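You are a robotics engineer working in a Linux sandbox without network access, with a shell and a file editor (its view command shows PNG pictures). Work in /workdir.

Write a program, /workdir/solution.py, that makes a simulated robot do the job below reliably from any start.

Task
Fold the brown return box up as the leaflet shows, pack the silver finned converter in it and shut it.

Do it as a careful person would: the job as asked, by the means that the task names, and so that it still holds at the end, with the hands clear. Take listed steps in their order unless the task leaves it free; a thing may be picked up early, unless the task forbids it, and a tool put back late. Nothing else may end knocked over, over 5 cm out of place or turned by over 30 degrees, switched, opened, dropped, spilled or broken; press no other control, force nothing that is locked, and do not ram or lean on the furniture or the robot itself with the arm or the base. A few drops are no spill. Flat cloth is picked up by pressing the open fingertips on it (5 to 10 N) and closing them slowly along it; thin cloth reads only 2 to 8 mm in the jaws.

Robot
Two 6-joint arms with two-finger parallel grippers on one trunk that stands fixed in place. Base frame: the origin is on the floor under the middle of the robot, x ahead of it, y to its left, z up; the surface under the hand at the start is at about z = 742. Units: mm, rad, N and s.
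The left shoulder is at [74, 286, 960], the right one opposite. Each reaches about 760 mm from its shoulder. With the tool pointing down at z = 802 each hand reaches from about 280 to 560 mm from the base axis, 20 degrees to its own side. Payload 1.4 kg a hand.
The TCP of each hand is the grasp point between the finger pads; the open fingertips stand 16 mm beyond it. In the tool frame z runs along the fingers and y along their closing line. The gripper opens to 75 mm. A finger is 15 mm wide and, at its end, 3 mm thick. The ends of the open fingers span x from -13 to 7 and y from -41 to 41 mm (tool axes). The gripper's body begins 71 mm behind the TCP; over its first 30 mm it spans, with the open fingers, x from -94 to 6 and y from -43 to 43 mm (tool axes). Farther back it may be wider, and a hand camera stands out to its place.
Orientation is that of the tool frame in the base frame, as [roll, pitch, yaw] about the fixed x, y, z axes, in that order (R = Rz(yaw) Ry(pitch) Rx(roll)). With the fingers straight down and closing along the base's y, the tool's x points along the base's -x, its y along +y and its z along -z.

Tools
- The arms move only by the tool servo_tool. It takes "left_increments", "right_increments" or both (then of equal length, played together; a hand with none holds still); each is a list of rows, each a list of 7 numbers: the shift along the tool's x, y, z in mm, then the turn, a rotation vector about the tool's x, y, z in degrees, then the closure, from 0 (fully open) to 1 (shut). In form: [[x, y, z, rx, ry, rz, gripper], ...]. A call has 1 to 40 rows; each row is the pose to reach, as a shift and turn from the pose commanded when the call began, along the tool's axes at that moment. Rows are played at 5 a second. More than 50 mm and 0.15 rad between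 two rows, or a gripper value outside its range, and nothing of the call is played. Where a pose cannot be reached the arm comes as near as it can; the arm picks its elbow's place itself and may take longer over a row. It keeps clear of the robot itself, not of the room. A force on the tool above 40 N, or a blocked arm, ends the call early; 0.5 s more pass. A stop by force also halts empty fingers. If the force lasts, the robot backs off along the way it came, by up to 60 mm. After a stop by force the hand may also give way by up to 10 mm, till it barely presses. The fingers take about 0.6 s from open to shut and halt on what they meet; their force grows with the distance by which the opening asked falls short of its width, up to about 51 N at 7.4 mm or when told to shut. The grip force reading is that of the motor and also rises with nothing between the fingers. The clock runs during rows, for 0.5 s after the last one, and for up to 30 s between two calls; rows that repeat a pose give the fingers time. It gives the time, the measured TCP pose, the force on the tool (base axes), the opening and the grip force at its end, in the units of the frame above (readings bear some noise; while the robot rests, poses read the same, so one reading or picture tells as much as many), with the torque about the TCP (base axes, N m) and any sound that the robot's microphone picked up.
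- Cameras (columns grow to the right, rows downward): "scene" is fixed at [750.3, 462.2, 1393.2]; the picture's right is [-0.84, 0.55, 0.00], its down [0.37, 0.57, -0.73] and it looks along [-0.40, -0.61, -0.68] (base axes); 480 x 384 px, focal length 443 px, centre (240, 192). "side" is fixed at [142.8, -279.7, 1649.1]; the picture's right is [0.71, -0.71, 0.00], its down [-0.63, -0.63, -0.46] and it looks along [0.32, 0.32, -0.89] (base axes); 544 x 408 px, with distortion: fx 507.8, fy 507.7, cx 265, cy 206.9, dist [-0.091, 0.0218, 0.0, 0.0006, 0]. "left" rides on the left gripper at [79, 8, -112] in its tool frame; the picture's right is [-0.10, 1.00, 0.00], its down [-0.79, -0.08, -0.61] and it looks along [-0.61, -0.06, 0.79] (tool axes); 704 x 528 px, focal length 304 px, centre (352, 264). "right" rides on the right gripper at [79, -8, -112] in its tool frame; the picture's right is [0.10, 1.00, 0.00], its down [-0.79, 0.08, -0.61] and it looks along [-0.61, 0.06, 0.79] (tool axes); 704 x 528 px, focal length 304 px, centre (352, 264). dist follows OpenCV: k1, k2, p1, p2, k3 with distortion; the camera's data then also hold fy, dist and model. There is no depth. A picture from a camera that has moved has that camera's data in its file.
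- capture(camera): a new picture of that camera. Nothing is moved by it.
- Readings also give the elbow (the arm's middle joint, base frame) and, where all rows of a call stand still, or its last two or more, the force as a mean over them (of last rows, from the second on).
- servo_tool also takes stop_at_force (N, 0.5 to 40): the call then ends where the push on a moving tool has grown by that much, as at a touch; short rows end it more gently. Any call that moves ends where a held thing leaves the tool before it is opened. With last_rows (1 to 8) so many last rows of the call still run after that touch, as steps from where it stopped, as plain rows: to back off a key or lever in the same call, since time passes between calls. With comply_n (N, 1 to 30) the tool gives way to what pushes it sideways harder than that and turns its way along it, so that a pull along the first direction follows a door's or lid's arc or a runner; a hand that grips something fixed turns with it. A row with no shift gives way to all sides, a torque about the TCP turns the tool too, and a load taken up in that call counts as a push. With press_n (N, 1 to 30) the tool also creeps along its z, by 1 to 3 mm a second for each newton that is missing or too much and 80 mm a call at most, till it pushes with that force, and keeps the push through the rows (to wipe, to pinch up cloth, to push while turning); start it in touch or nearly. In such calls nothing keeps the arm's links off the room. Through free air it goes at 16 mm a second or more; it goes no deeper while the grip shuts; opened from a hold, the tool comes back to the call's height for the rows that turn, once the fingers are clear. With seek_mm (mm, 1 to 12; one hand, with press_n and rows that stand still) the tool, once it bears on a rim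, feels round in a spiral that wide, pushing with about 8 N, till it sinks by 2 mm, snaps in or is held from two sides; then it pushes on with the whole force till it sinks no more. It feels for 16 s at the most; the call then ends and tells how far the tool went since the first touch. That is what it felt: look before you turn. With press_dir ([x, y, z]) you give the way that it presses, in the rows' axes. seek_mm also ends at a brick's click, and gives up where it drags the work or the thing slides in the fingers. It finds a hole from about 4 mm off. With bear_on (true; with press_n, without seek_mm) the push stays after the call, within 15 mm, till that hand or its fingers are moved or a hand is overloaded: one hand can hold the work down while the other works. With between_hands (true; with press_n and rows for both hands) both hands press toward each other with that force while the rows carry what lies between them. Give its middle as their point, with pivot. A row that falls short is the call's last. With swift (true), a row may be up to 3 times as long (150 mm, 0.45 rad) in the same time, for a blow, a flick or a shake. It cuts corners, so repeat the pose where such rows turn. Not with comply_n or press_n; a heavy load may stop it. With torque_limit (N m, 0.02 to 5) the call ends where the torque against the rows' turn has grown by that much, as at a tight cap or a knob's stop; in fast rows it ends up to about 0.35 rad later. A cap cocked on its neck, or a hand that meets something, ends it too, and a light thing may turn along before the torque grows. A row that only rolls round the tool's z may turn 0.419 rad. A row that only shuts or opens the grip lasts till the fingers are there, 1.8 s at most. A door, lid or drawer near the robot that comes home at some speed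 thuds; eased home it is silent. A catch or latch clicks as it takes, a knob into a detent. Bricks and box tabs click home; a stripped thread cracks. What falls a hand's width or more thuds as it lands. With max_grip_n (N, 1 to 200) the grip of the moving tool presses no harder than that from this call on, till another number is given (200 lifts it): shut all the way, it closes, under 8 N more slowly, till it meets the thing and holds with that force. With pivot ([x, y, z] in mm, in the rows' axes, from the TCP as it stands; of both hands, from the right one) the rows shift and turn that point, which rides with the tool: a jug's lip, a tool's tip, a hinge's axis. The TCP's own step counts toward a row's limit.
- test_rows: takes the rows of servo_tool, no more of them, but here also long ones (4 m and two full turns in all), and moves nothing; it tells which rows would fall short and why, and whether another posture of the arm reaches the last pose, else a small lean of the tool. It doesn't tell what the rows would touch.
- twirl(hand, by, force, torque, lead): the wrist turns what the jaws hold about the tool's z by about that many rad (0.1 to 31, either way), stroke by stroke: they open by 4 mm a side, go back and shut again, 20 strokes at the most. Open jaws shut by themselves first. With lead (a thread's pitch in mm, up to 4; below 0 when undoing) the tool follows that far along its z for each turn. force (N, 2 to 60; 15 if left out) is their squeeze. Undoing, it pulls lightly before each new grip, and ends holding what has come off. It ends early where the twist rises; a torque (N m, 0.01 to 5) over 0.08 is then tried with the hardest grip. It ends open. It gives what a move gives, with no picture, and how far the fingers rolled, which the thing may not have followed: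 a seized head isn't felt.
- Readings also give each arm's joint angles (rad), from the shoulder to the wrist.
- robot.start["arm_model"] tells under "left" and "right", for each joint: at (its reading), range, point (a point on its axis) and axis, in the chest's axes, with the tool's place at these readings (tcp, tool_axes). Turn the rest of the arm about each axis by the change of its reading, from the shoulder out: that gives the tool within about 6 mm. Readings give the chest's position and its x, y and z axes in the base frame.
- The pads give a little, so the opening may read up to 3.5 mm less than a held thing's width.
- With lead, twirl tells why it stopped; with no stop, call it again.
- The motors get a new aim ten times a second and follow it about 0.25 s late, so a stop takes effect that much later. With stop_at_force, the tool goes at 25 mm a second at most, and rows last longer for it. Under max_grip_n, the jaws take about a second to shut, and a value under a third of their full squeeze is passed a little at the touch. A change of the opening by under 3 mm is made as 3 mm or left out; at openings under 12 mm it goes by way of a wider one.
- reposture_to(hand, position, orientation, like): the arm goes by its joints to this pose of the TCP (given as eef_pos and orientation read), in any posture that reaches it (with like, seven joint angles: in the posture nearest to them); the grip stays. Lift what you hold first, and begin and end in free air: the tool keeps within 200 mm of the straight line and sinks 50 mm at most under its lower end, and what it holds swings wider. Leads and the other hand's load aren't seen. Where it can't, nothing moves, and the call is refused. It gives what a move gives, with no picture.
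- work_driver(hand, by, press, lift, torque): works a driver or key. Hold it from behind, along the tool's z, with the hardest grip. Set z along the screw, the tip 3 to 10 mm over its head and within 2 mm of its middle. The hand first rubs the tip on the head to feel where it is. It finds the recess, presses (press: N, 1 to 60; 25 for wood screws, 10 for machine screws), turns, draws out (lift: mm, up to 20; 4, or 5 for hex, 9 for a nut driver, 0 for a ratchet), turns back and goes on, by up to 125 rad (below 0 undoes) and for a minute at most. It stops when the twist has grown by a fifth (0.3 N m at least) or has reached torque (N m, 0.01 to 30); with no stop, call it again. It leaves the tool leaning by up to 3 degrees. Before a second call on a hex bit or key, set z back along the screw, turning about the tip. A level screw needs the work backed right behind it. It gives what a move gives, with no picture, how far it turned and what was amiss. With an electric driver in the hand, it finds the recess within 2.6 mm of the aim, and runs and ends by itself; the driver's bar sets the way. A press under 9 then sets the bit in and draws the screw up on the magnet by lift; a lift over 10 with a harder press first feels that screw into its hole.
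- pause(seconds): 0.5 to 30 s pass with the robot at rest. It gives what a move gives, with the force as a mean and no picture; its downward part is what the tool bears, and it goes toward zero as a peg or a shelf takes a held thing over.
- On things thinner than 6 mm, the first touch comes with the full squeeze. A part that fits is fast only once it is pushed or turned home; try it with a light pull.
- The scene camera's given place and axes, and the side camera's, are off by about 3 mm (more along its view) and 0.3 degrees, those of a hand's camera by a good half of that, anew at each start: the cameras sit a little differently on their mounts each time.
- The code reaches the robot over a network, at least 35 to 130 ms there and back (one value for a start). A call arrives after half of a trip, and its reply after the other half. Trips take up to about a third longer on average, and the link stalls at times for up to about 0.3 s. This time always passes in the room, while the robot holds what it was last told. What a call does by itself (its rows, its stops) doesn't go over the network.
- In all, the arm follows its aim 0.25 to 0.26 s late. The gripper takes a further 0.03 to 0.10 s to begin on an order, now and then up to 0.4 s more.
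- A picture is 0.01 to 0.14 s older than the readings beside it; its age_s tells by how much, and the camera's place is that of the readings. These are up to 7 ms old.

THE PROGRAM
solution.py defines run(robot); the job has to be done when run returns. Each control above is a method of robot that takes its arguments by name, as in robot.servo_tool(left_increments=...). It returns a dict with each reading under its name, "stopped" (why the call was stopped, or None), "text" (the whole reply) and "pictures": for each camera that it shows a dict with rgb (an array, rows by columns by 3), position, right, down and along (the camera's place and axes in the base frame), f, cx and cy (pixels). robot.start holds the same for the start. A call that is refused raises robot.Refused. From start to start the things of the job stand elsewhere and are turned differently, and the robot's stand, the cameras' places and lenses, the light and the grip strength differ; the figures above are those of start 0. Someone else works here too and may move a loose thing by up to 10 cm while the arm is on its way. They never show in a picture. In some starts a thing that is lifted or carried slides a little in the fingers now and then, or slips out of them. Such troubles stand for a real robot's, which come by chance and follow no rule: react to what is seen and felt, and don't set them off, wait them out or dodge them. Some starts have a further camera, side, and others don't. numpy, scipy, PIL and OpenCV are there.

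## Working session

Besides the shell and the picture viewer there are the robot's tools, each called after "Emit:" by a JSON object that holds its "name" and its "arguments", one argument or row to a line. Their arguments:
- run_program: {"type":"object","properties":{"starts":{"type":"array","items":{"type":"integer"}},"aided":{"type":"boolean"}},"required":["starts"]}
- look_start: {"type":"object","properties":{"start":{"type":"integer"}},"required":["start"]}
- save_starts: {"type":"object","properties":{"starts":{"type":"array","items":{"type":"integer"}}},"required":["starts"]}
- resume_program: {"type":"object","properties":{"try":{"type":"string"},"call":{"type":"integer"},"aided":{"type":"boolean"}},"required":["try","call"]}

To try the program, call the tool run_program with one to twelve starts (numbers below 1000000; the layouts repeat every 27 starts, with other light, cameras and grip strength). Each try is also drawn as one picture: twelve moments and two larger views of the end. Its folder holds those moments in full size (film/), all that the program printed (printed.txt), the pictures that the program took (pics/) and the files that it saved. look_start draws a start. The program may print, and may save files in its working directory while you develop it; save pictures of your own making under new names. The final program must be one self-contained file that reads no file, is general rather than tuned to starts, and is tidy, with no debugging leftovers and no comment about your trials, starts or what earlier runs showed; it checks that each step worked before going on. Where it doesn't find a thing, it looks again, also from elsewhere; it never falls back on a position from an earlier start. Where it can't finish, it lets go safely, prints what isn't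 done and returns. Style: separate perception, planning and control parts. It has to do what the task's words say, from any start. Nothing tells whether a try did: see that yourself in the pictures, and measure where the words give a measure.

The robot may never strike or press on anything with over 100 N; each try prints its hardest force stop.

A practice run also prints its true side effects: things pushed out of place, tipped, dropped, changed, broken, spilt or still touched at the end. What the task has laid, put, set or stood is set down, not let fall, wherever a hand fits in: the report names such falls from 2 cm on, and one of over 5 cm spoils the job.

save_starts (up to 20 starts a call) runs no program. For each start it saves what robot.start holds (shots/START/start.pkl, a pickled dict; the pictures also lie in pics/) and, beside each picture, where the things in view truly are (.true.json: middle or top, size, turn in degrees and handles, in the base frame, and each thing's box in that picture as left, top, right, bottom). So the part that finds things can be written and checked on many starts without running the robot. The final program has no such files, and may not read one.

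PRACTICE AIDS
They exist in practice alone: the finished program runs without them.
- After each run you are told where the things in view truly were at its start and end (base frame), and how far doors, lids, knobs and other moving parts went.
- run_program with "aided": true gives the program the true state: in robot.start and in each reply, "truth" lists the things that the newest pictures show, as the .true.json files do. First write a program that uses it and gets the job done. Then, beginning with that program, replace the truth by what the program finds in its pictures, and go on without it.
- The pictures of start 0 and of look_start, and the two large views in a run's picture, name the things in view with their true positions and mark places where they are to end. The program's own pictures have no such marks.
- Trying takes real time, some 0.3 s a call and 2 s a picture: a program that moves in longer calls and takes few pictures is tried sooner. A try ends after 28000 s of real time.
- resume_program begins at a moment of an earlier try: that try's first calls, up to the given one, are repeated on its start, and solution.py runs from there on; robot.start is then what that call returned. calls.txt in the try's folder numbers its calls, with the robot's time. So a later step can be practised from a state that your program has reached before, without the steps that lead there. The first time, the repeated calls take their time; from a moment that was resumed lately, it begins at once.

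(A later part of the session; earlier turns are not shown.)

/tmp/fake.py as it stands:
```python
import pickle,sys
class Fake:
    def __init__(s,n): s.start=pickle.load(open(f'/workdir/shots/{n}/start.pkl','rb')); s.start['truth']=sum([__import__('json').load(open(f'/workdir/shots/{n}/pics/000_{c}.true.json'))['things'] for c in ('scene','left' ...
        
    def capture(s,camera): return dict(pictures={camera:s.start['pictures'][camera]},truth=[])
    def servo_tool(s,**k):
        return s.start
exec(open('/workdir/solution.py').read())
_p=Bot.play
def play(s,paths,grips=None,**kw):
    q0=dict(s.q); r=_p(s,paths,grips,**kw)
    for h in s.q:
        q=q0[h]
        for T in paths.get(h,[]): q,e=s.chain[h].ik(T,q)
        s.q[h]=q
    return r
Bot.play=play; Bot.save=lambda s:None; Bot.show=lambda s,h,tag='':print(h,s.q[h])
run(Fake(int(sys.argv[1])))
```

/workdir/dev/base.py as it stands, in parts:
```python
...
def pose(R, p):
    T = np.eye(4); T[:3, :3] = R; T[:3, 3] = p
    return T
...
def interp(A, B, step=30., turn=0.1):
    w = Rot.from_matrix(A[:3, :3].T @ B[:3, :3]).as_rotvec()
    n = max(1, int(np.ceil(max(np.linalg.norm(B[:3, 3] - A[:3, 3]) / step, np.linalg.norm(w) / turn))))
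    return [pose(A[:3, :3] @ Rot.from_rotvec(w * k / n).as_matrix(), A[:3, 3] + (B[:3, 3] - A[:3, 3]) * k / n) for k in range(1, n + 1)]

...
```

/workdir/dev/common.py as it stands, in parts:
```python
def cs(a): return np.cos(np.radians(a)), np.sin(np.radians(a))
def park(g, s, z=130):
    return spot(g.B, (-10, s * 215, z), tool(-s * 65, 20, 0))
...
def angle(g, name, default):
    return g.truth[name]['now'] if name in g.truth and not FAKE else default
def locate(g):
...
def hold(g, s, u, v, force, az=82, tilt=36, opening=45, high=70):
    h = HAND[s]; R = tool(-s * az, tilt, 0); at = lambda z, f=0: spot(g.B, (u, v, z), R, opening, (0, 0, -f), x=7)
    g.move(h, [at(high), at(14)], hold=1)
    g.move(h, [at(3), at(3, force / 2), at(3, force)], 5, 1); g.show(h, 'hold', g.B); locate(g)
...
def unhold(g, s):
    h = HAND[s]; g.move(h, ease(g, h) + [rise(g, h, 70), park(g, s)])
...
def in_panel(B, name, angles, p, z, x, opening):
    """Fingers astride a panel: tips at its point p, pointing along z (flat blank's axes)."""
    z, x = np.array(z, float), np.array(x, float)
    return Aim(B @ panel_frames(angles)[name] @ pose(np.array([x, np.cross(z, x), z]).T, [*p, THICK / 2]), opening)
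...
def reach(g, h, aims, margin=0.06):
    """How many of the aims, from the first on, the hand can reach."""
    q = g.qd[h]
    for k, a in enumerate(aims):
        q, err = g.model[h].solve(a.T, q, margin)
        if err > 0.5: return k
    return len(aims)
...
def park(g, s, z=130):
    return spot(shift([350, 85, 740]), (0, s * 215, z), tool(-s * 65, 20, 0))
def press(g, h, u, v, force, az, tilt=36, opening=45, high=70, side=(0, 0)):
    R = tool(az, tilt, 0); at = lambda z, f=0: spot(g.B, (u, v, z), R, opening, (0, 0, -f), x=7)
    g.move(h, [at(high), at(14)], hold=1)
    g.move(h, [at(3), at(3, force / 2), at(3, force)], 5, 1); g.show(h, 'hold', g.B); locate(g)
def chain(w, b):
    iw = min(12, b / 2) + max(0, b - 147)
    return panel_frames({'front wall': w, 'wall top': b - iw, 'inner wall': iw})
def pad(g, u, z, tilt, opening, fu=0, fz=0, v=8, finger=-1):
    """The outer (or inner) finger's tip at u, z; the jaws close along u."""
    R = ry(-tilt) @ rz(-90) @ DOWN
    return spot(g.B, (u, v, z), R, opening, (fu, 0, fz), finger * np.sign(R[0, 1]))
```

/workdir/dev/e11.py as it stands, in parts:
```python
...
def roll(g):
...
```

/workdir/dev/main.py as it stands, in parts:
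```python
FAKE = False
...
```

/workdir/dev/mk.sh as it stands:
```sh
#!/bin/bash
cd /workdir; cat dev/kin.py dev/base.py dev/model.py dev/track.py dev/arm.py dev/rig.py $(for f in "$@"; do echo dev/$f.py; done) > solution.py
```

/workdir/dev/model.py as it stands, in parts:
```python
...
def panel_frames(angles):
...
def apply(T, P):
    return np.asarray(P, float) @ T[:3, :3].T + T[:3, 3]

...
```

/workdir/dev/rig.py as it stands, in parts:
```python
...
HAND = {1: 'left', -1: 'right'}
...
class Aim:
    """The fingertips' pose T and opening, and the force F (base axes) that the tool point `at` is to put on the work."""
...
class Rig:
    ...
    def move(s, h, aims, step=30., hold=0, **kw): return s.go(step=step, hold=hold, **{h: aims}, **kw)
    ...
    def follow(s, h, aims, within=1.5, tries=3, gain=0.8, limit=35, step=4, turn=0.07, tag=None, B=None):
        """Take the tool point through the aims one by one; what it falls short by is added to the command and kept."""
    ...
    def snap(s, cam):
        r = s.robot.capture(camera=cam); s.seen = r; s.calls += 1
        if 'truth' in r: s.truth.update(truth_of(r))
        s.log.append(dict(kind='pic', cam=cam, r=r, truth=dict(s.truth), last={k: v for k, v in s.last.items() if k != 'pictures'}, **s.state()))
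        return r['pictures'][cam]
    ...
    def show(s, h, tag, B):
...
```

View /workdir/v/m.png

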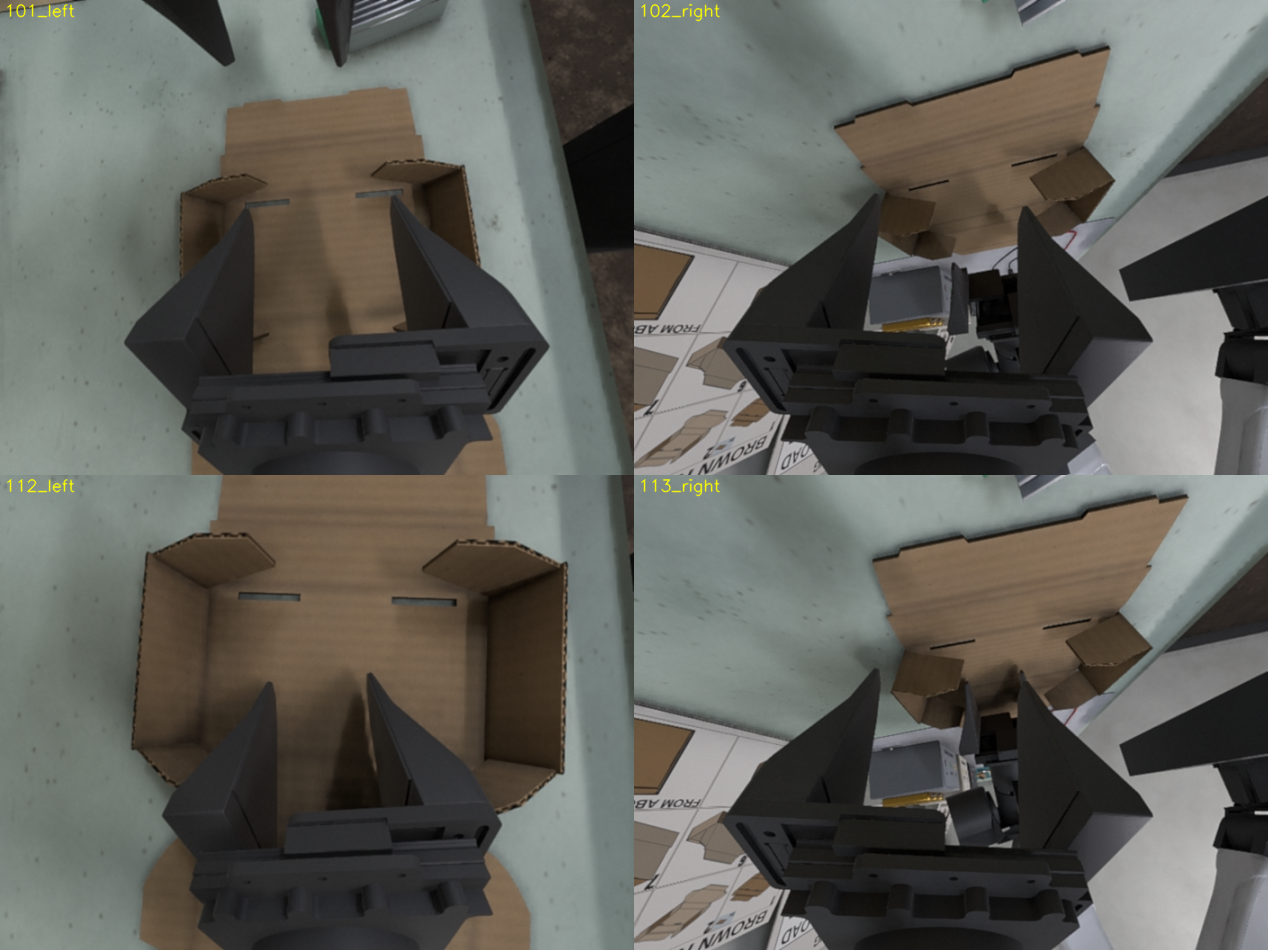

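```bash
cd /workdir; python3 -c "
import json
t=json.load(open('shots/1/pics/000_scene.true.json'))
t=t if isinstance(t,list) else t
for x in (t if isinstance(t,list) else t.get('things',t)): 
    if 'brown' in x['name'] or 'conv' in x['name']: print(x)
" | cut -c1-420; ls shots/1/pics
```

```text
{'name': 'brown return box', 'centre': [386.0, 92.0, 741.0], 'size': [163.0, 98.0, 3.0], 'yaw': -77.0, 'tilt': 0, 'foot_top_z': [740.0, 743.0], 'box': [204, 206, 252, 252]}
{'name': 'silver finned converter', 'centre': [328.0, -132.0, 752.0], 'size': [102.0, 50.0, 24.0], 'yaw': 17.0, 'tilt': 0, 'foot_top_z': [740.0, 764.0], 'box': [286, 186, 297, 202]}
{'name': 'brown return box inside', 'top': [387.0, 93.0, 743.0], 'size': [136.0, 61.0], 'yaw': -77.0}
{'name': 'brown return box left side', 'centre': [364.0, 191.0, 741.0], 'moves': 'turns', 'axis': [0.98, 0.22, 0.0], 'pivot': [368.0, 172.0, 741.0], 'now': 0.0, 'shut_open': [90.0, 0.0], 'box': [199, 243, 232, 261]}
{'name': 'brown return box left front ear', 'centre': [296.0, 175.0, 741.0], 'handles': [[281.0, 164.0, 741.0]], 'moves': 'turns', 'axis': [-0.22, 0.98, 0.0], 'pivot': [319.0, 181.0, 741.0], 'now': -0.0, 'shut_open': [90.0, 0.0], 'box': [228, 252, 246, 264]}
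{'name': 'brown return box right front ear', 'centre': [340.0, -21.0, 741.0], 'handles': [[322.0, -20.0, 741.0]], 'moves': 'turns', 'axis': [-0.22, 0.98, 0.0], 'pivot': [363.0, -16.0, 741.0], 'now': -0.0, 'shut_open': [90.0, 0.0]}
{'name': 'brown return box left back ear', 'centre': [430.0, 205.0, 741.0], 'handles': [[447.0, 201.0, 741.0]], 'moves': 'turns', 'axis': [0.22, -0.98, 0.0], 'pivot': [408.0, 201.0, 741.0], 'now': 0.0, 'shut_open': [90.0, 0.0], 'box': [188, 239, 204, 251]}
{'name': 'brown return box front wall', 'centre': [319.0, 77.0, 741.0], 'moves': 'turns', 'axis': [-0.22, 0.98, 0.0], 'pivot': [338.0, 82.0, 741.0], 'now': -0.0, 'shut_open': [90.0, 0.0], 'box': [233, 214, 260, 256]}
{'name': 'brown return box wall top', 'centre': [297.0, 73.0, 741.0], 'moves': 'turns', 'axis': [-0.22, 0.98, 0.0], 'pivot': [301.0, 73.0, 741.0], 'now': -0.0, 'shut_open': [90.0, 0.0], 'box': [245, 225, 260, 256]}
{'name': 'brown return box back wall', 'centre': [452.0, 107.0, 741.0], 'moves': 'turns', 'axis': [0.22, -0.98, 0.0], 'pivot': [434.0, 103.0, 741.0], 'now': 0.0, 'shut_open': [90.0, 0.0], 'box': [192, 204, 224, 242]}
{'name': 'brown return box inner wall', 'centre': [276.0, 68.0, 741.0], 'handles': [[266.0, 66.0, 741.0]], 'moves': 'turns', 'axis': [-0.22, 0.98, 0.0], 'pivot': [294.0, 72.0, 741.0], 'now': 0.0, 'shut_open': [90.0, 0.0], 'box': [247, 228, 264, 259]}
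{'name': 'brown return box right side', 'centre': [408.0, -6.0, 741.0], 'moves': 'turns', 'axis': [-0.98, -0.22, 0.0], 'pivot': [404.0, 13.0, 741.0], 'now': 0.0, 'shut_open': [90.0, 0.0], 'box': [225, 198, 254, 214]}
{'name': 'brown return box left lid wing', 'centre': [497.0, 209.0, 741.0], 'handles': [[503.0, 220.0, 741.0]], 'moves': 'turns', 'axis': [0.98, 0.22, 0.0], 'pivot': [497.0, 196.0, 741.0], 'now': 0.0, 'shut_open': [90.0, 0.0], 'box': [169, 230, 191, 241]}
{'name': 'brown return box lid', 'centre': [514.0, 121.0, 741.0], 'moves': 'turns', 'axis': [0.22, -0.98, 0.0], 'pivot': [471.0, 111.0, 741.0], 'now': 0.0, 'shut_open': [90.0, 0.0], 'box': [168, 196, 210, 238]}
000_left.json
000_left.png
000_left.true.json
000_right.json
000_right.png
000_right.true.json
000_scene.json
000_scene.png
000_scene.true.json
000_side.json
000_side.png
000_side.true.json
```

```bash
cd /workdir
cat > dev/e13.py <<'E'
START, FROM = 1, ('021_start1', 'right_side')
def outward(g):
    g.move('right', park(g, -1)); s = -1; e = 1; h = 'right'
    wall = HAND[s] + ' side'; name = HAND[s] + ' back ear'; th0 = angle(g, wall, 68)
    def at(a, th, opening, up=0, flip=1):
        return in_panel(g.B, name, {wall: th, name: a}, (e * 79, s * (81.5 + 17 + up)), (0, -s, 0), (-e * flip, 0, 0), opening)
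    n, flip = max((reach(g, h, [at(-a, 84, 0, 0, flip) for a in range(0, 140, 5)]), flip) for flip in (1, -1)); print(n, flip)
    first = lambda up: Aim(pose(at(0, 80, 0, 0, flip).T[:3, :3], at(0, th0, 0, up).T[:3, 3]), 36)
    g.move(h, [first(55), first(2)], hold=1); g.show(h, 'down', g.B)
    g.move(h, [at(0, 78, 14, 0, flip), at(0, 84, 0, 0, flip)], 8, 2); g.show(h, 'pinch %.1f' % g.last[h + '_opening'], g.B)
    for a in range(10, min(n * 5 - 4, 121), 10):
        g.move(h, at(-a, 88, 0, 0, flip), 8, 1); g.show(h, 'turned %d %s' % (a, g.last[h + '_ft_torque']), g.B)
        if not FAKE and angle(g, name, 0) > -a + 22: break
    a = angle(g, name, -a)
    g.move(h, [at(a, 84, 20, 0, flip)] * 3 + [at(a, 84, 24, 55, flip)], 12); g.show(h, 'off', g.B); g.snap(h)
STAGES = [drag, left_side, right_side, outward]
E
dev/mk.sh cal common e13 main; python3 dev/fake.py 1 2>&1 | grep -E '!!|==|Error'
```

```text
== drag call 8 t=14
== left_side call 20 t=45
== right_side call 30 t=69
== outward call 43 t=87
```

Emit:
{"name": "resume_program", "arguments": {
  "try": "021_start1",
  "call": 30,
  "aided": true
}}

```text
start 1: the program ran to its end; ended at 92 s after 14 calls; force stops 0; side effects: pk box is still touched; picture: runs/039_start1/film.png
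truly, at the start (base frame, mm): brown return box middle [386.0, 92.0, 741.0], turned -77.0 degrees; silver finned converter middle [328.0, -132.0, 752.0], turned 17.0 degrees; brown return box inside top [387.0, 93.0, 743.0], turned -77.0 degrees; brown return box left side middle [364.0, 191.0, 741.0], turned to 0.0 degrees (shut 90.0, open 0.0); brown return box left front ear middle [296.0, 175.0, 741.0], turned to -0.0 degrees (shut 90.0, open 0.0); brown return box right front ear middle [340.0, -21.0, 741.0], turned to -0.0 degrees (shut 90.0, open 0.0); brown return box left back ear middle [430.0, 205.0, 741.0], turned to 0.0 degrees (shut 90.0, open 0.0); brown return box front wall middle [319.0, 77.0, 741.0], turned to -0.0 degrees (shut 90.0, open 0.0); brown return box wall top middle [297.0, 73.0, 741.0], turned to -0.0 degrees (shut 90.0, open 0.0); brown return box back wall middle [452.0, 107.0, 741.0], turned to 0.0 degrees (shut 90.0, open 0.0); brown return box inner wall middle [276.0, 68.0, 741.0], turned to 0.0 degrees (shut 90.0, open 0.0); brown return box right side middle [408.0, -6.0, 741.0], turned to 0.0 degrees (shut 90.0, open 0.0); brown return box left lid wing middle [497.0, 209.0, 741.0], turned to 0.0 degrees (shut 90.0, open 0.0); brown return box lid middle [514.0, 121.0, 741.0], turned to 0.0 degrees (shut 90.0, open 0.0); burnt fan middle [279.0, -280.0, 754.0], turned -96.0 degrees; tray middle [410.0, -260.0, 754.0], turned -90.0 degrees
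truly, at the end (base frame, mm): brown return box middle [366.0, 90.0, 741.0], turned -84.0 degrees; silver finned converter middle [328.0, -132.0, 752.0], turned 17.0 degrees; brown return box inside top [368.0, 90.0, 743.0], turned -84.0 degrees; brown return box left side middle [357.0, 177.0, 759.0], turned to 69.5 degrees (shut 90.0, open 0.0); brown return box right back ear middle [436.0, -5.0, 758.0], turned to -52.5 degrees (shut 90.0, open 0.0); brown return box left front ear middle [288.0, 170.0, 759.0], turned to -1.3 degrees (shut 90.0, open 0.0); brown return box left back ear middle [424.0, 185.0, 759.0], turned to -1.3 degrees (shut 90.0, open 0.0); brown return box front wall middle [298.0, 82.0, 742.0], turned to 0.2 degrees (shut 90.0, open 0.0); brown return box right side middle [375.0, 6.0, 760.0], turned to 82.3 degrees (shut 90.0, open 0.0); brown return box back wall middle [434.0, 97.0, 742.0], turned to 0.3 degrees (shut 90.0, open 0.0); brown return box wall top middle [276.0, 80.0, 742.0], turned to -0.0 degrees (shut 90.0, open 0.0); brown return box inner wall middle [254.0, 77.0, 742.0], turned to -0.0 degrees (shut 90.0, open 0.0); brown return box right lid wing middle [509.0, 14.0, 742.0], turned to 0.0 degrees (shut 90.0, open 0.0); brown return box right front ear middle [307.0, -2.0, 760.0], turned to -0.2 degrees (shut 90.0, open 0.0); brown return box lid middle [497.0, 104.0, 742.0], turned to -0.2 degrees (shut 90.0, open 0.0); brown return box left lid wing middle [489.0, 194.0, 742.0], turned to 0.0 degrees (shut 90.0, open 0.0)
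truly, parts that move: brown return box left side turns from 90 (shut) to 0 (open) degrees: 0 at the start, 0 to 69.5 on the way, 69.5 at the end; brown return box left front ear turns from 90 (shut) to 0 (open) degrees: -0 at the start, -1.3 to -0 on the way, -1.3 at the end; brown return box right front ear turns from 90 (shut) to 0 (open) degrees: -0 at the start, -0.2 to -0 on the way, -0.2 at the end; brown return box left back ear turns from 90 (shut) to 0 (open) degrees: 0 at the start, -1.3 to 0 on the way, -1.3 at the end; brown return box front wall turns from 90 (shut) to 0 (open) degrees: -0 at the start, -0 to 0.2 on the way, 0.2 at the end; brown return box wall top turns from 90 (shut) to 0 (open) degrees: -0 at the start, -0 to -0 on the way, -0 at the end; brown return box back wall turns from 90 (shut) to 0 (open) degrees: 0 at the start, 0 to 0.3 on the way, 0.3 at the end; brown return box inner wall turns from 90 (shut) to 0 (open) degrees: 0 at the start, 0 to 0 on the way, -0 at the end
19 1
down r 78.3 -92.5 22.3 F 0.1 0.6 -0.6 |ls=70 rs=69 lfe=-1 lbe=-1| 366 90 6 0
pinch 2.0 r 80.9 -82.0 21.7 F -0.2 -0.7 0.6 |rs=83| 
turned 10 [-0.08, 0.57, -0.05] r 80.1 -86.0 21.8 F -0.7 -1.5 5.0 |rs=87 rbe=-10| 
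turned 20 [0.0, 0.09, 0.0] r 81.9 -90.1 24.7 F -0.8 -0.7 0.5 |rbe=-20| 
turned 30 [-0.01, 0.07, 0.01] r 76.4 -97.3 21.2 F -0.2 0.0 -0.6 |rbe=-29| 
turned 40 [-0.04, 0.07, 0.09] r 73.1 -102.5 20.7 F -0.1 -0.1 -0.4 |rbe=-40| 
turned 50 [0.1, -0.05, 0.01] r 68.2 -106.3 20.2 F -0.0 -0.0 -0.6 |rbe=-50| 
turned 60 [0.05, -0.01, 0.1] r 64.5 -109.7 20.5 F 0.4 0.6 -2.3 |rbe=-59| 
turned 70 [0.02, 0.05, 0.07] r 58.4 -112.0 20.2 F 0.2 0.2 -1.2 |rbe=-70| 
turned 80 [0.03, 0.11, 0.04] r 52.8 -113.5 20.4 F 0.3 -0.1 -1.3 |rbe=-80| 
turned 90 [0.1, 0.11, 0.06] r 46.6 -114.2 19.5 F 0.4 -0.4 -1.1 |rs=86 rbe=-90| 
off r 42.3 -122.3 65.5 F -0.3 -0.6 2.3 |rs=82 rbe=-52| 
== outward call 44 t=92
```

```bash
cd /workdir
sed -n 118,167p dev/e10.py; cat runs/025_start1/printed.txt | tail -40
```

```text
        g.move(h, [a(B, 78, 0, 2) for B in Bs[:n]], 10, 2, turn=0.08); Bs = Bs[n - 1:]; g.B = Bs[0]; g.show(h, 'there', g.B)
        g.move(h, [a(g.B, 75, 20)] * 3 + [a(g.B, 75, 24, 55)], 12); g.show(h, 'off', g.B)
        g.move(h, park(g, 1 if h == 'left' else -1))
def turn(g):
    carry(g, [(364 + w / 4, 85 - w / 6, w) for w in range(10, 91, 10)]); g.snap('scene'); g.snap('side'); g.pause(0.5); locate(g)
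def park(g, s, z=130):
    return spot(shift([350, 85, 740]), (0, s * 215, z), tool(-s * 65, 20, 0))
def press(g, h, u, v, force, az, tilt=36, opening=45, high=70, side=(0, 0)):
    R = tool(az, tilt, 0); at = lambda z, f=0: spot(g.B, (u, v, z), R, opening, (0, 0, -f), x=7)
    g.move(h, [at(high), at(14)], hold=1)
    g.move(h, [at(3), at(3, force / 2), at(3, force)], 5, 1); g.show(h, 'hold', g.B); locate(g)
def chain(w, b):
    iw = min(12, b / 2) + max(0, b - 102)
    return panel_frames({'front wall': w, 'wall top': b - iw, 'inner wall': iw})
def pad(g, u, z, tilt, opening, fu=0, fz=0, v=5, finger=-1):
    """The outer (or inner) finger's tip at u, z; the jaws close along u."""
    R = ry(-tilt) @ rz(-90) @ DOWN
    return spot(g.B, (u, v, z), R, opening, (fu, 0, fz), finger * np.sign(R[0, 1]))
def front_up(g):
    R = tool(180, 47, 0); hold = lambda u, z, f=0: spot(g.B, (u, -3, z), R, 75, (0, 0, -f), x=7)
    g.move('left', [hold(34, 70), hold(34, 28)], hold=1); g.show('left', 'above', g.B)
    g.move('left', hold(26, 14, 2), 3, 1); g.show('left', 'lower', g.B)
    g.move('left', [hold(16, 1, 3), hold(16, 0, 14), hold(16, 0, 27)], 3, 1); g.show('left', 'hold', g.B); g.snap('left'); locate(g)
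    h = 'right'; N = 12
    at = lambda u, z, fu=0, fz=0: pad(g, u, z, 6, 40, fu, fz)
    g.move(h, [at(-139, 70), at(-138, 14)], hold=1)
    g.move(h, at(-136, 1, 0, -3), 5, 1)
    g.move(h, [at(-129, 0, 2, -3), at(-128, 0, 0.4 * N, -3), at(-127, 0, 0.7 * N, -4), at(-127, 0, N, -4)], 3, 1); g.show(h, 'push', g.B)
    def arc(t):
        p = apply(chain(0.4 * t, 0.6 * t)['inner wall'], (-129, 0, 0)); z = p[2]
        return at(p[0] + 2, z, np.interp(z, [15, 50], [N, 5]), np.interp(z, [0, 10, 30, 50], [1, 2, 1.5, 1.5]))
    g.move(h, [arc(t) for t in np.arange(0, 24.1, 2)], 5, 1); g.show(h, 'lift', g.B)
    g.move(h, [arc(t) for t in np.arange(26, 80.1, 3)], 5, 1); g.show(h, 'lift', g.B)
    g.move(h, [at(-114, 50), at(-134, 35), at(-149, 25)], 8); g.show(h, 'rest', g.B)
def roll(g):
    h = 'right'; UZ = [g.B[:3, 0], g.B[:3, 2]]
    def at(w, b, tilt, opening, f, rho=27, gap=0, back=3):
        F = chain(w, b)['inner wall']; p = apply(F, (-94 - rho, 0, -gap)); n = F[:3, 2] * f; c, s_ = cs(tilt)
        return pad(g, p[0] - back * c, max(p[2] - back * s_, 3), tilt, opening, n[0], n[2], finger=1)
    g.move(h, [at(8, 0, 36, 0, 0, 55), at(6, 0, 36, 0, 0, 45, 2), at(10, 0, 36, 0, 0, 30, 4)], 8, 1); g.show(h, 'seat', g.B)
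    g.move(h, [at(w, 8, 36, 0, 2.6, 27, np.interp(w, [12, 50], [6, 0])) for w in range(14, 81, 6)], 8, 1); g.show(h, 'up', g.B); g.snap(h)
    for w, b, tilt, opening, back in ((88, 24, 36, 46, 3), (90, 45, 36, 48, 3), (90, 65, 36, 48, 3), (90, 85, 36, 48, 2), (90, 105, 34, 46, 1), (90, 125, 8, 36, 0), (90, 145, 0, 26, 0), (90, 165, 0, 16, 0), (90, 180, 0, 6, 0)):
        a = at(w, b, tilt, opening, 5 if b < 170 else 0, back=back); g.move(h, a, 4, 1, turn=0.05); g.show(h, 'roll %d %.1f' % (b, g.last[h + '_opening']), g.B)
        if b < 150: g.insist(h, a, UZ, 1, 2.5); g.show(h, '   ', g.B)
        if not 70 < angle(g, 'front wall', 90) < 112: return
        if b == 105:
            a = g.now['left']; g.move('left', ease(g, 'left') + [Aim(shift(g.B[:3, :3] @ [40, 0, 45]) @ a.T), park(g, 1)]); g.show(h, 'alone', g.B); g.snap('left')
    g.snap(h)
    g.move(h, [pad(g, -56, 14, 0, 20)] * 3 + [pad(g, -60, 70, 0, 28)], 8, 2); g.show(h, 'off', g.B); g.snap(h)
STAGES = [drag, left_side, right_side, ears, turn, front_up, roll]
hold l 26.9 3.5 -1.7 F -0.1 0.2 -25.0 |ls=70 rs=66 lfe=84 rfe=84 lbe=76 rbe=79| 388 72 90 0
push r -127.0 -1.2 0.8 F 11.7 0.0 -3.9 || 389 72 90 0
lift r -119.6 -1.6 30.1 F 10.1 -0.1 -1.0 |fw=11 wt=13 iw=12| 389 73 90 0
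lift r -107.7 -1.7 50.2 F 5.5 0.0 -0.0 |fw=27 wt=14| 
lift r -73.5 -3.5 72.7 F 2.8 0.0 -1.1 |fw=63 wt=9 iw=8| 
rest r -147.7 1.1 24.2 F -0.2 -0.0 0.7 |fw=22 wt=0 iw=1| 
== front_up call 78 t=222
seat r -126.0 -21.1 9.3 F 0.6 -0.0 -0.5 |fw=21 wt=-2 iw=-1| 
up r -52.7 -22.5 76.5 F 2.0 0.1 0.0 |lfe=86 fw=81 wt=5 iw=4| 
roll r -22.9 -20.4 70.2 F 2.7 -0.1 -3.4 |ls=67 rs=64 lfe=124 rfe=119 fw=100 wt=12 iw=10| 
roll r -9.1 -22.7 53.7 F -1.0 -0.2 -6.9 |ls=63 rs=61 lfe=143 rfe=140 fw=108 wt=36 iw=12| 
roll r -22.9 -23.7 47.3 F -2.5 -0.4 -10.9 |lfe=136 rfe=136 fw=102 wt=54 iw=9| 
== roll call 87 t=236
```

```bash
cd /workdir; cat > dev/e14.py <<'E'
START, FROM = 1, ('021_start1', 'right_side')
def swing(g, h, s, e, goal, th=80):
    wall = HAND[s] + ' side'; name = HAND[s] + (' front ear' if e < 0 else ' back ear'); th0 = angle(g, wall, 68); now = angle(g, name, 0)
    def at(a, th, opening, up=0, flip=1):
        return in_panel(g.B, name, {wall: th, name: a}, (e * 79, s * (81.5 + 17 + up)), (0, -s, 0), (-e * flip, 0, 0), opening)
    d = 5 * np.sign(goal - now); runs = []
    for flip in (1, -1):
        for skew in range(0, 9):
            A = np.arange(now + skew * d, goal + d / 2, d); n = reach(g, h, [at(a, th, 0, 0, flip) for a in A])
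            if n: runs.append((n + skew, -skew, flip, A[:n])); break
    _, _, flip, A = max(runs, key=lambda r: r[:3]); print('swing', name, flip, A[0], A[-1])
    first = lambda up: Aim(pose(at(A[0], th, 0, 0, flip).T[:3, :3], at(now, th0, 0, up).T[:3, 3]), 36)
    g.move(h, [first(55), first(2)], hold=1); g.show(h, 'down', g.B)
    g.move(h, [at(A[0], th - 2, 14, 0, flip), at(A[0], th, 0, 0, flip)], 8, 2); g.show(h, 'pinch %.1f' % g.last[h + '_opening'], g.B)
    g.move(h, [at(a, th, 0, 0, flip) for a in A], 8, 2); g.show(h, 'turned', g.B)
    rest = 0.62 * A[-1] - d
    g.move(h, [at(a, th, 0, 0, flip) for a in np.arange(A[-1], rest, -1.4 * d)] + [at(rest, th - 4, 20, 0, flip)] * 3 + [at(rest, th - 4, 24, 55, flip)], 12); g.show(h, 'off', g.B)
def ears(g):
    g.move('right', park(g, -1)); unhold(g, 1)
    for s in (-1, 1):
        hold(g, -s, 150, -s * 72, 15, az=70, tilt=40, opening=40); swing(g, HAND[s], s, -1, 160); g.move(HAND[s], park(g, s)); unhold(g, -s)
def props(g):
    press(g, 'right', -105, 0, 15, 0, 44, 50)
    for s in (1, -1): swing(g, 'left', s, 1, -130, 88)
    g.move('left', park(g, 1)); unhold(g, -1); g.snap('left'); g.snap('right')
def holder(g, force=27, u=34, v=12):
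    at = lambda z, f=0: pad(g, u, z, -44, 0, 0, -f, v, 0)
    g.move('left', [at(70), at(16)], hold=1)
    g.move('left', [at(5), at(5, force / 2), at(5, force)], 5, 1); g.show('left', 'hold', g.B); locate(g)
V = 12
def front_up(g):
    holder(g); h = 'right'; N = 12
    at = lambda u, z, fu=0, fz=0: pad(g, u, z, 6, 40, fu, fz, V)
    g.move(h, [at(-139, 70), at(-138, 14)], hold=1)
    g.move(h, at(-136, 1, 0, -3), 5, 1)
    g.move(h, [at(-129, 0, 2, -3), at(-128, 0, 0.4 * N, -3), at(-127, 0, 0.7 * N, -4), at(-127, 0, N, -4)], 3, 1); g.show(h, 'push', g.B)
    def arc(t):
        p = apply(chain(0.4 * t, 0.6 * t)['inner wall'], (-129, 0, 0)); z = p[2]
        return at(p[0] + 2, z, np.interp(z, [15, 50], [N, 5]), np.interp(z, [0, 10, 30, 50], [1, 2, 1.5, 1.5]))
    g.move(h, [arc(t) for t in np.arange(0, 24.1, 2)], 5, 1); g.show(h, 'lift', g.B)
    g.move(h, [arc(t) for t in np.arange(26, 60.1, 3)], 5, 1); g.show(h, 'lift', g.B)
    g.move(h, [at(-95, 54, 3.5, 1), at(-60, 62, 3, 0)], 5, 1); g.show(h, 'lift', g.B)
    g.move(h, [at(-95, 52), at(-125, 52), at(-155, 45)], 8); g.show(h, 'rest', g.B); g.snap(h)
STAGES = [drag, left_side, right_side, ears, turn, props, front_up]
E
dev/mk.sh cal common e14 main; python3 dev/fake.py 1 2>&1 | grep -E '!!|==|Error|swing'
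```

```text
== drag call 8 t=14
== left_side call 20 t=45
== right_side call 30 t=69
swing right front ear 1 10.0 160.0
swing left front ear 1 35.0 160.0
  File "<string>", line 669, in swing
RuntimeError: unreachable left row 11 of 15 err 7.3 q [ 0.46 -0.01  2.5   0.62  1.44 -2.05] p [283.   200.47 808.26]
```

```bash
cd /workdir; python3 - <<'E'
s=open('dev/e14.py').read()
s=s.replace("n = reach(g, h, [at(a, th, 0, 0, flip) for a in A])\n            if n: runs","n = reach(g, h, [first(A[0], flip, 55)] + [at(a, th, 0, 0, flip) for a in A]) - 1\n            if n > 0: runs")
s=s.replace("    d = 5 * np.sign(goal - now); runs = []\n","    first = lambda a, flip, up: Aim(pose(at(a, th, 0, 0, flip).T[:3, :3], at(now, th0, 0, up).T[:3, 3]), 36)\n    d = 5 * np.sign(goal - now); runs = []\n")
s=s.replace("    first = lambda up: Aim(pose(at(A[0], th, 0, 0, flip).T[:3, :3], at(now, th0, 0, up).T[:3, 3]), 36)\n    g.move(h, [first(55), first(2)], hold=1)","    g.move(h, [first(A[0], flip, 55), first(A[0], flip, 2)], hold=1)")
s=s.replace("range(0, 9)","range(0, 10)")
open('dev/e14.py','w').write(s)
E
dev/mk.sh cal common e14 main; python3 dev/fake.py 1 2>&1 | grep -E '!!|==|Error|swing'
```

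```text
== drag call 8 t=14
== left_side call 20 t=45
== right_side call 30 t=69
swing right front ear 1 15.0 160.0
swing left front ear 1 40.0 160.0
== ears call 48 t=130
   !! call 54 {'hands': 14}
== turn call 61 t=157
swing left back ear -1 0.0 -130.0
   !! call 67 {'shelf': 5}
swing right back ear 1 0.0 -80.0
  File "<string>", line 673, in swing
RuntimeError: unreachable left row 18 of 19 err 15.8 q [0.27 1.27 0.45 1.53 1.58 1.04] p [498.78 139.41 810.66]
```

```bash
cd /workdir; python3 - <<'E'
s=open('dev/e14.py').read()
s=s.replace("swing(g, HAND[s], s, -1, 160); g.move","swing(g, HAND[s], s, -1, 160); swing(g, HAND[s], s, 1, -130, 88); g.move")
s=s.replace("turn, props, front_up","turn, front_up")
open('dev/e14.py','w').write(s)
E
dev/mk.sh cal common e14 main; python3 dev/fake.py 1 2>&1 | grep -E '!!|==|Error|swing'; python3 - <<'E'
import json,glob
P=json.load(open('/workdir/dev/trueposes.json'))
for n in range(27):
    T={}
    for f in glob.glob(f'/workdir/shots/{n}/pics/*.true.json'):
        t=json.load(open(f)); t=t if isinstance(t,list) else t['things']
        for x in t: T[x['name']]=x
    tr=T.get('tray',{}).get('centre'); c=T.get('silver finned converter',{})
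    print(n,'edge',tr and tr[0]-210,'yR',tr and tr[1]+60,'box',T['brown return box']['centre'][:2],T['brown return box']['yaw']+90,'conv',c.get('centre'),c.get('yaw'))
E
```

```text
== drag call 8 t=14
== left_side call 20 t=45
== right_side call 30 t=69
swing right front ear 1 15.0 160.0
swing right back ear -1 -30.0 -130.0
swing left front ear 1 40.0 160.0
swing left back ear 1 0.0 -105.0
== ears call 56 t=162
   !! call 62 {'hands': 14}
== turn call 69 t=189
== front_up call 79 t=214
0 edge 200.0 yR -250.0 box [394.0, -33.0] -3.0 conv [377.0, -201.0, 752.0] -158.0
1 edge 200.0 yR -200.0 box [386.0, 92.0] 13.0 conv [328.0, -132.0, 752.0] 17.0
2 edge 250.0 yR -150.0 box [390.0, 116.0] 14.0 conv [457.0, -97.0, 752.0] 22.0
3 edge None yR None box [421.0, 76.0] -10.0 conv [432.0, -94.0, 752.0] -166.0
4 edge None yR None box [384.0, 168.0] 23.0 conv [461.0, -16.0, 752.0] 141.0
5 edge None yR None box [381.0, 97.0] 9.0 conv [534.0, -86.0, 752.0] -122.0
6 edge 299.0 yR -100.0 box [496.0, 118.0] -31.0 conv [385.0, -67.0, 753.0] 74.0
7 edge None yR None box [313.0, 53.0] 6.0 conv [287.0, -128.0, 752.0] 45.0
8 edge None yR None box [362.0, 137.0] 10.0 conv [468.0, -89.0, 752.0] -176.0
9 edge 250.0 yR -150.0 box [384.0, 87.0] -2.0 conv [593.0, -94.0, 752.0] -14.0
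10 edge None yR None box [323.0, 94.0] -9.0 conv [451.0, -68.0, 752.0] -3.0
11 edge None yR None box [426.0, 80.0] -2.0 conv [500.0, -125.0, 752.0] 75.0
12 edge 150.0 yR -100.0 box [310.0, 163.0] 26.0 conv [240.0, -25.0, 752.0] 63.0
13 edge None yR None box [301.0, 135.0] -14.0 conv [372.0, -82.0, 752.0] 122.0
14 edge 150.0 yR -100.0 box [395.0, 137.0] 28.0 conv [234.0, -39.0, 752.0] -4.0
15 edge 250.0 yR -150.0 box [405.0, 109.0] -7.0 conv [401.0, -100.0, 752.0] 20.0
16 edge None yR None box [394.0, 75.0] 25.0 conv [452.0, -90.0, 752.0] -139.0
17 edge 150.0 yR -100.0 box [380.0, 137.0] 29.0 conv [357.0, -46.0, 752.0] 24.0
18 edge None yR None box [364.0, 99.0] -19.0 conv [499.0, -83.0, 752.0] 5.0
19 edge 150.0 yR -150.0 box [327.0, 123.0] 6.0 conv [343.0, -81.0, 752.0] -8.0
20 edge 150.0 yR -150.0 box [334.0, 124.0] -38.0 conv [241.0, -81.0, 752.0] 21.0
21 edge 150.0 yR -100.0 box [267.0, 137.0] -3.0 conv [333.0, -30.0, 752.0] 165.0
22 edge None yR None box [327.0, 199.0] -4.0 conv [462.0, -30.0, 752.0] -116.0
23 edge None yR None box [329.0, 137.0] 3.0 conv [463.0, -36.0, 752.0] 143.0
24 edge None yR None box [335.0, 163.0] 30.0 conv [403.0, -53.0, 752.0] -163.0
25 edge 250.0 yR -200.0 box [390.0, 11.0] -12.0 conv [369.0, -142.0, 752.0] -13.0
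26 edge None yR None box [396.0, 202.0] -31.0 conv [383.0, 12.0, 752.0] -143.0
```

Emit:
{"name": "resume_program", "arguments": {
  "try": "021_start1",
  "call": 30,
  "aided": true
}}

```text
start 1: the program ran to its end; ended at 220 s after 49 calls; force stops 0; side effects: pk box is still touched; picture: runs/040_start1/film.png
truly, at the start (base frame, mm): brown return box middle [386.0, 92.0, 741.0], turned -77.0 degrees; silver finned converter middle [328.0, -132.0, 752.0], turned 17.0 degrees; brown return box inside top [387.0, 93.0, 743.0], turned -77.0 degrees; brown return box left side middle [364.0, 191.0, 741.0], turned to 0.0 degrees (shut 90.0, open 0.0); brown return box left front ear middle [296.0, 175.0, 741.0], turned to -0.0 degrees (shut 90.0, open 0.0); brown return box right front ear middle [340.0, -21.0, 741.0], turned to -0.0 degrees (shut 90.0, open 0.0); brown return box left back ear middle [430.0, 205.0, 741.0], turned to 0.0 degrees (shut 90.0, open 0.0); brown return box front wall middle [319.0, 77.0, 741.0], turned to -0.0 degrees (shut 90.0, open 0.0); brown return box wall top middle [297.0, 73.0, 741.0], turned to -0.0 degrees (shut 90.0, open 0.0); brown return box back wall middle [452.0, 107.0, 741.0], turned to 0.0 degrees (shut 90.0, open 0.0); brown return box inner wall middle [276.0, 68.0, 741.0], turned to 0.0 degrees (shut 90.0, open 0.0); brown return box right side middle [408.0, -6.0, 741.0], turned to 0.0 degrees (shut 90.0, open 0.0); brown return box left lid wing middle [497.0, 209.0, 741.0], turned to 0.0 degrees (shut 90.0, open 0.0); brown return box lid middle [514.0, 121.0, 741.0], turned to 0.0 degrees (shut 90.0, open 0.0); burnt fan middle [279.0, -280.0, 754.0], turned -96.0 degrees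; tray middle [410.0, -260.0, 754.0], turned -90.0 degrees
truly, at the end (base frame, mm): brown return box middle [384.0, 62.0, 741.0], turned 1.0 degrees; silver finned converter middle [328.0, -132.0, 752.0], turned 17.0 degrees; brown return box inside top [384.0, 64.0, 743.0], turned 1.0 degrees; brown return box back wall middle [383.0, 131.0, 742.0], turned to 1.4 degrees (shut 90.0, open 0.0); brown return box inner wall middle [385.0, -40.0, 777.0], turned to 0.8 degrees (shut 90.0, open 0.0); brown return box wall top middle [385.0, -21.0, 764.0], turned to 0.6 degrees (shut 90.0, open 0.0); brown return box lid middle [382.0, 194.0, 744.0], turned to 0.9 degrees (shut 90.0, open 0.0); brown return box left side middle [300.0, 61.0, 760.0], turned to 82.5 degrees (shut 90.0, open 0.0); brown return box front wall middle [385.0, -3.0, 752.0], turned to 33.2 degrees (shut 90.0, open 0.0); brown return box left back ear middle [282.0, 120.0, 758.0], turned to -52.5 degrees (shut 90.0, open 0.0); brown return box right side middle [468.0, 63.0, 760.0], turned to 83.2 degrees (shut 90.0, open 0.0); brown return box left front ear middle [324.0, 14.0, 763.0], turned to 84.2 degrees (shut 90.0, open 0.0); brown return box right back ear middle [486.0, 119.0, 758.0], turned to -63.2 degrees (shut 90.0, open 0.0); brown return box left lid wing middle [292.0, 195.0, 744.0], turned to 0.4 degrees (shut 90.0, open 0.0); brown return box right front ear middle [445.0, 15.0, 763.0], turned to 84.7 degrees (shut 90.0, open 0.0); brown return box right lid wing middle [472.0, 197.0, 744.0], turned to 0.3 degrees (shut 90.0, open 0.0)
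truly, parts that move: brown return box left side turns from 90 (shut) to 0 (open) degrees: 0 at the start, 0 to 84.4 on the way, 82.5 at the end; brown return box left front ear turns from 90 (shut) to 0 (open) degrees: -0 at the start, -1.3 to 158.2 on the way, 84.2 at the end; brown return box right front ear turns from 90 (shut) to 0 (open) degrees: -0 at the start, -0.2 to 159.3 on the way, 84.7 at the end; brown return box left back ear turns from 90 (shut) to 0 (open) degrees: 0 at the start, -130 to 1.3 on the way, -52.5 at the end; brown return box front wall turns from 90 (shut) to 0 (open) degrees: -0 at the start, -0 to 78.5 on the way, 33.2 at the end; brown return box wall top turns from 90 (shut) to 0 (open) degrees: -0 at the start, -0 to 12.5 on the way, 0.6 at the end; brown return box back wall turns from 90 (shut) to 0 (open) degrees: 0 at the start, -7.1 to 3.9 on the way, 1.4 at the end; brown return box inner wall turns from 90 (shut) to 0 (open) degrees: 0 at the start, 0 to 11.2 on the way, 0.8 at the end
hold l 149.8 74.2 3.4 F 0.4 -0.8 -15.7 |ls=70 rs=69 lfe=-1 lbe=-1| 366 89 6 0
swing right front ear 1 24.8 159.8
down r -78.5 -91.0 21.3 F 0.7 0.3 -1.4 || 
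pinch 2.0 r -75.0 -72.4 24.6 F 0.2 0.2 -1.2 |rs=79 rfe=24| 366 88 6 1
turned r -14.3 -73.1 23.6 F 0.1 0.5 -1.7 |rfe=159 fw=2 bw=-6 l=4| 366 88 6 2
off r -44.1 -67.5 75.4 F -0.2 0.0 1.3 |rs=69 rfe=85 bw=-1 l=1| 366 88 6 0
swing right back ear -1 -35.3 -130.3
down r 76.1 -90.1 22.3 F 0.3 0.0 -0.2 || 
pinch 2.0 r 71.3 -100.6 21.8 F 0.3 -0.3 -0.4 |rs=84 rbe=-34 fw=0 bw=4| 366 88 6 4
turned r 27.8 -106.7 23.9 F -0.4 -0.0 -1.4 |rs=82 rbe=-127 fw=2 bw=-7 l=5| 366 88 6 2
off r 50.7 -123.0 63.8 F -0.3 0.3 2.1 |rbe=-82 fw=1 bw=-1 l=1| 366 88 6 0
hold r 150.0 -73.5 4.2 F 0.2 0.1 -15.5 |rbe=-66| 361 88 4 0
swing left front ear 1 33.8 158.8
down l -75.7 85.3 21.7 F 0.9 -0.1 -4.0 || 
pinch 2.0 l -71.4 67.5 22.0 F -0.8 -0.1 1.2 |ls=79 lfe=34 rbe=-65| 
turned l -15.2 73.1 20.8 F 0.0 -0.3 -0.5 |lfe=158 bw=-4 l=3| 361 88 4 1
off l -45.4 66.8 76.7 F -0.1 0.1 2.1 |ls=70 lfe=84 bw=-2 l=1| 360 88 4 0
swing left back ear -1 -46.2 -131.2
down l 83.4 91.9 24.2 F 0.2 -0.1 -1.6 |rs=83 lbe=1 bw=0 l=0| 360 88 4 1
pinch 2.0 l 72.4 109.8 20.4 F -0.3 -0.5 -0.6 |ls=84 rs=84 lbe=-46 bw=3| 360 88 4 3
turned l 19.9 112.1 21.8 F 0.4 -0.5 -1.6 |ls=83 rs=80 lbe=-130 bw=-4 l=3| 360 88 4 1
off l 50.9 122.8 66.0 F -0.2 -0.3 2.3 |rs=83 lbe=-84 bw=-0 l=0| 360 88 4 0
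== ears call 56 t=165
carry 8 left 1 1
pinch l 1.9 84.3 23.2 F -0.1 -0.1 -2.9 |ls=77 rs=75 lbe=-68 rbe=-60| 353 87 5 2
there l -1.4 83.1 21.9 F 0.4 -0.1 -0.5 |ls=78 lbe=-53| 379 62 70 2
off l 1.0 102.7 70.0 F 0.9 0.5 2.0 |ls=74| 
carry 3 right 1 1
pinch r -1.4 84.5 22.8 F 0.0 0.4 -0.6 |ls=77| 375 63 71 2
there r 0.4 85.2 22.6 F 0.2 -0.4 -1.6 |ls=78| 384 60 90 2
off r -2.2 99.8 68.1 F 0.3 0.2 1.0 |ls=74| 
== turn call 69 t=194
hold l 38.0 9.9 4.5 F -1.6 -0.0 -27.7 |ls=82 rs=83 lbe=-52 rbe=-62 bw=1| 383 61 90 0
push r -127.0 10.0 0.9 F 11.6 0.2 -3.3 || 383 62 91 0
lift r -119.2 9.3 28.9 F 9.7 0.0 -0.1 |rbe=-63 fw=12 wt=12 iw=11| 384 62 91 0
lift r -99.2 9.1 57.0 F 3.9 0.1 0.1 |lbe=-52 fw=38| 
lift r -55.7 10.5 66.7 F 2.2 0.3 0.1 |lfe=87 rfe=87 fw=78 wt=7 iw=6| 
rest r -155.0 12.4 43.8 F 0.2 0.1 0.7 |lfe=84 rfe=85 fw=33 wt=1 iw=1| 
== front_up call 79 t=220
```

```bash
cd /workdir; python3 - <<'E'
s=open('dev/e14.py').read()
s=s.replace("('021_start1', 'right_side')","('040_start1', 'front_up')")
s=s.replace("STAGES = [","""def roll(g):
    h = 'right'
    def at(w, b, tilt, opening, f, rho=23):
        wt = np.interp(b, [0, 20, 70, 150, 180], [0, 10, 55, 70, 90])
        F = panel_frames({'front wall': w, 'wall top': wt, 'inner wall': b - wt})['inner wall']; p = apply(F, (-94 - rho, 0, 0)); n = F[:3, 2] * f; c, s_ = cs(tilt)
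        back = np.interp(w + b, [120, 200], [3, 0])
        return pad(g, p[0] - back * c, p[2] - back * s_, tilt, opening, n[0], n[2], V, 1)
    tip = lambda u, z, fu=0, fz=0: pad(g, u, z, 32, 34, fu, fz, V, 1)
    g.move(h, [tip(-150, 45), tip(-135, 30), tip(-118, 32), tip(-106, 38, 2, 1), tip(-94, 48, 2.5, 1)], 8, 1); g.show(h, 'seat', g.B)
    g.move(h, [at(w, 10, 32, 34, 2.6) for w in range(62, 87, 6)], 6, 1); g.show(h, 'up', g.B)
    for b, tilt, opening, f in ((15, 32, 34, 4), (35, 32, 36, 5.5), (55, 32, 38, 6), (72, 30, 39, 7), (88, 26, 38, 7), (104, 18, 35, 7), (120, 8, 31, 7), (136, 0, 28, 6), (150, 0, 22, 4), (165, 0, 16, 2)):
        g.follow(h, [at(92, b, tilt, opening, f)], 2, 2, tag='roll %d' % b, B=g.B)
        if b == 88: g.snap(h)
        if not FAKE and not 70 < angle(g, 'front wall', 90) < 112: return
    g.snap(h)
    g.move(h, Aim(g.now[h].T, 0, g.now[h].F), 3, 3); g.show(h, 'squeeze %.1f' % g.last[h + '_opening'], g.B)
    g.move(h, [pad(g, -56, 16, 0, 20, v=V)] * 3 + [pad(g, -60, 70, 0, 28, v=V)], 8, 2); g.show(h, 'off', g.B); g.snap(h); g.snap('left')
STAGES = [""").replace("front_up]","front_up, roll]")
open('dev/e14.py','w').write(s)
E
dev/mk.sh cal common e14 main; python3 dev/fake.py 1 2>&1 | grep -E '!!|==|Error|swing'
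```

```text
== drag call 8 t=14
== left_side call 20 t=45
== right_side call 30 t=69
swing right front ear 1 15.0 160.0
swing right back ear -1 -30.0 -130.0
swing left front ear 1 40.0 160.0
swing left back ear 1 0.0 -105.0
== ears call 56 t=162
   !! call 62 {'hands': 14}
== turn call 69 t=189
== front_up call 79 t=214
== roll call 107 t=245
```

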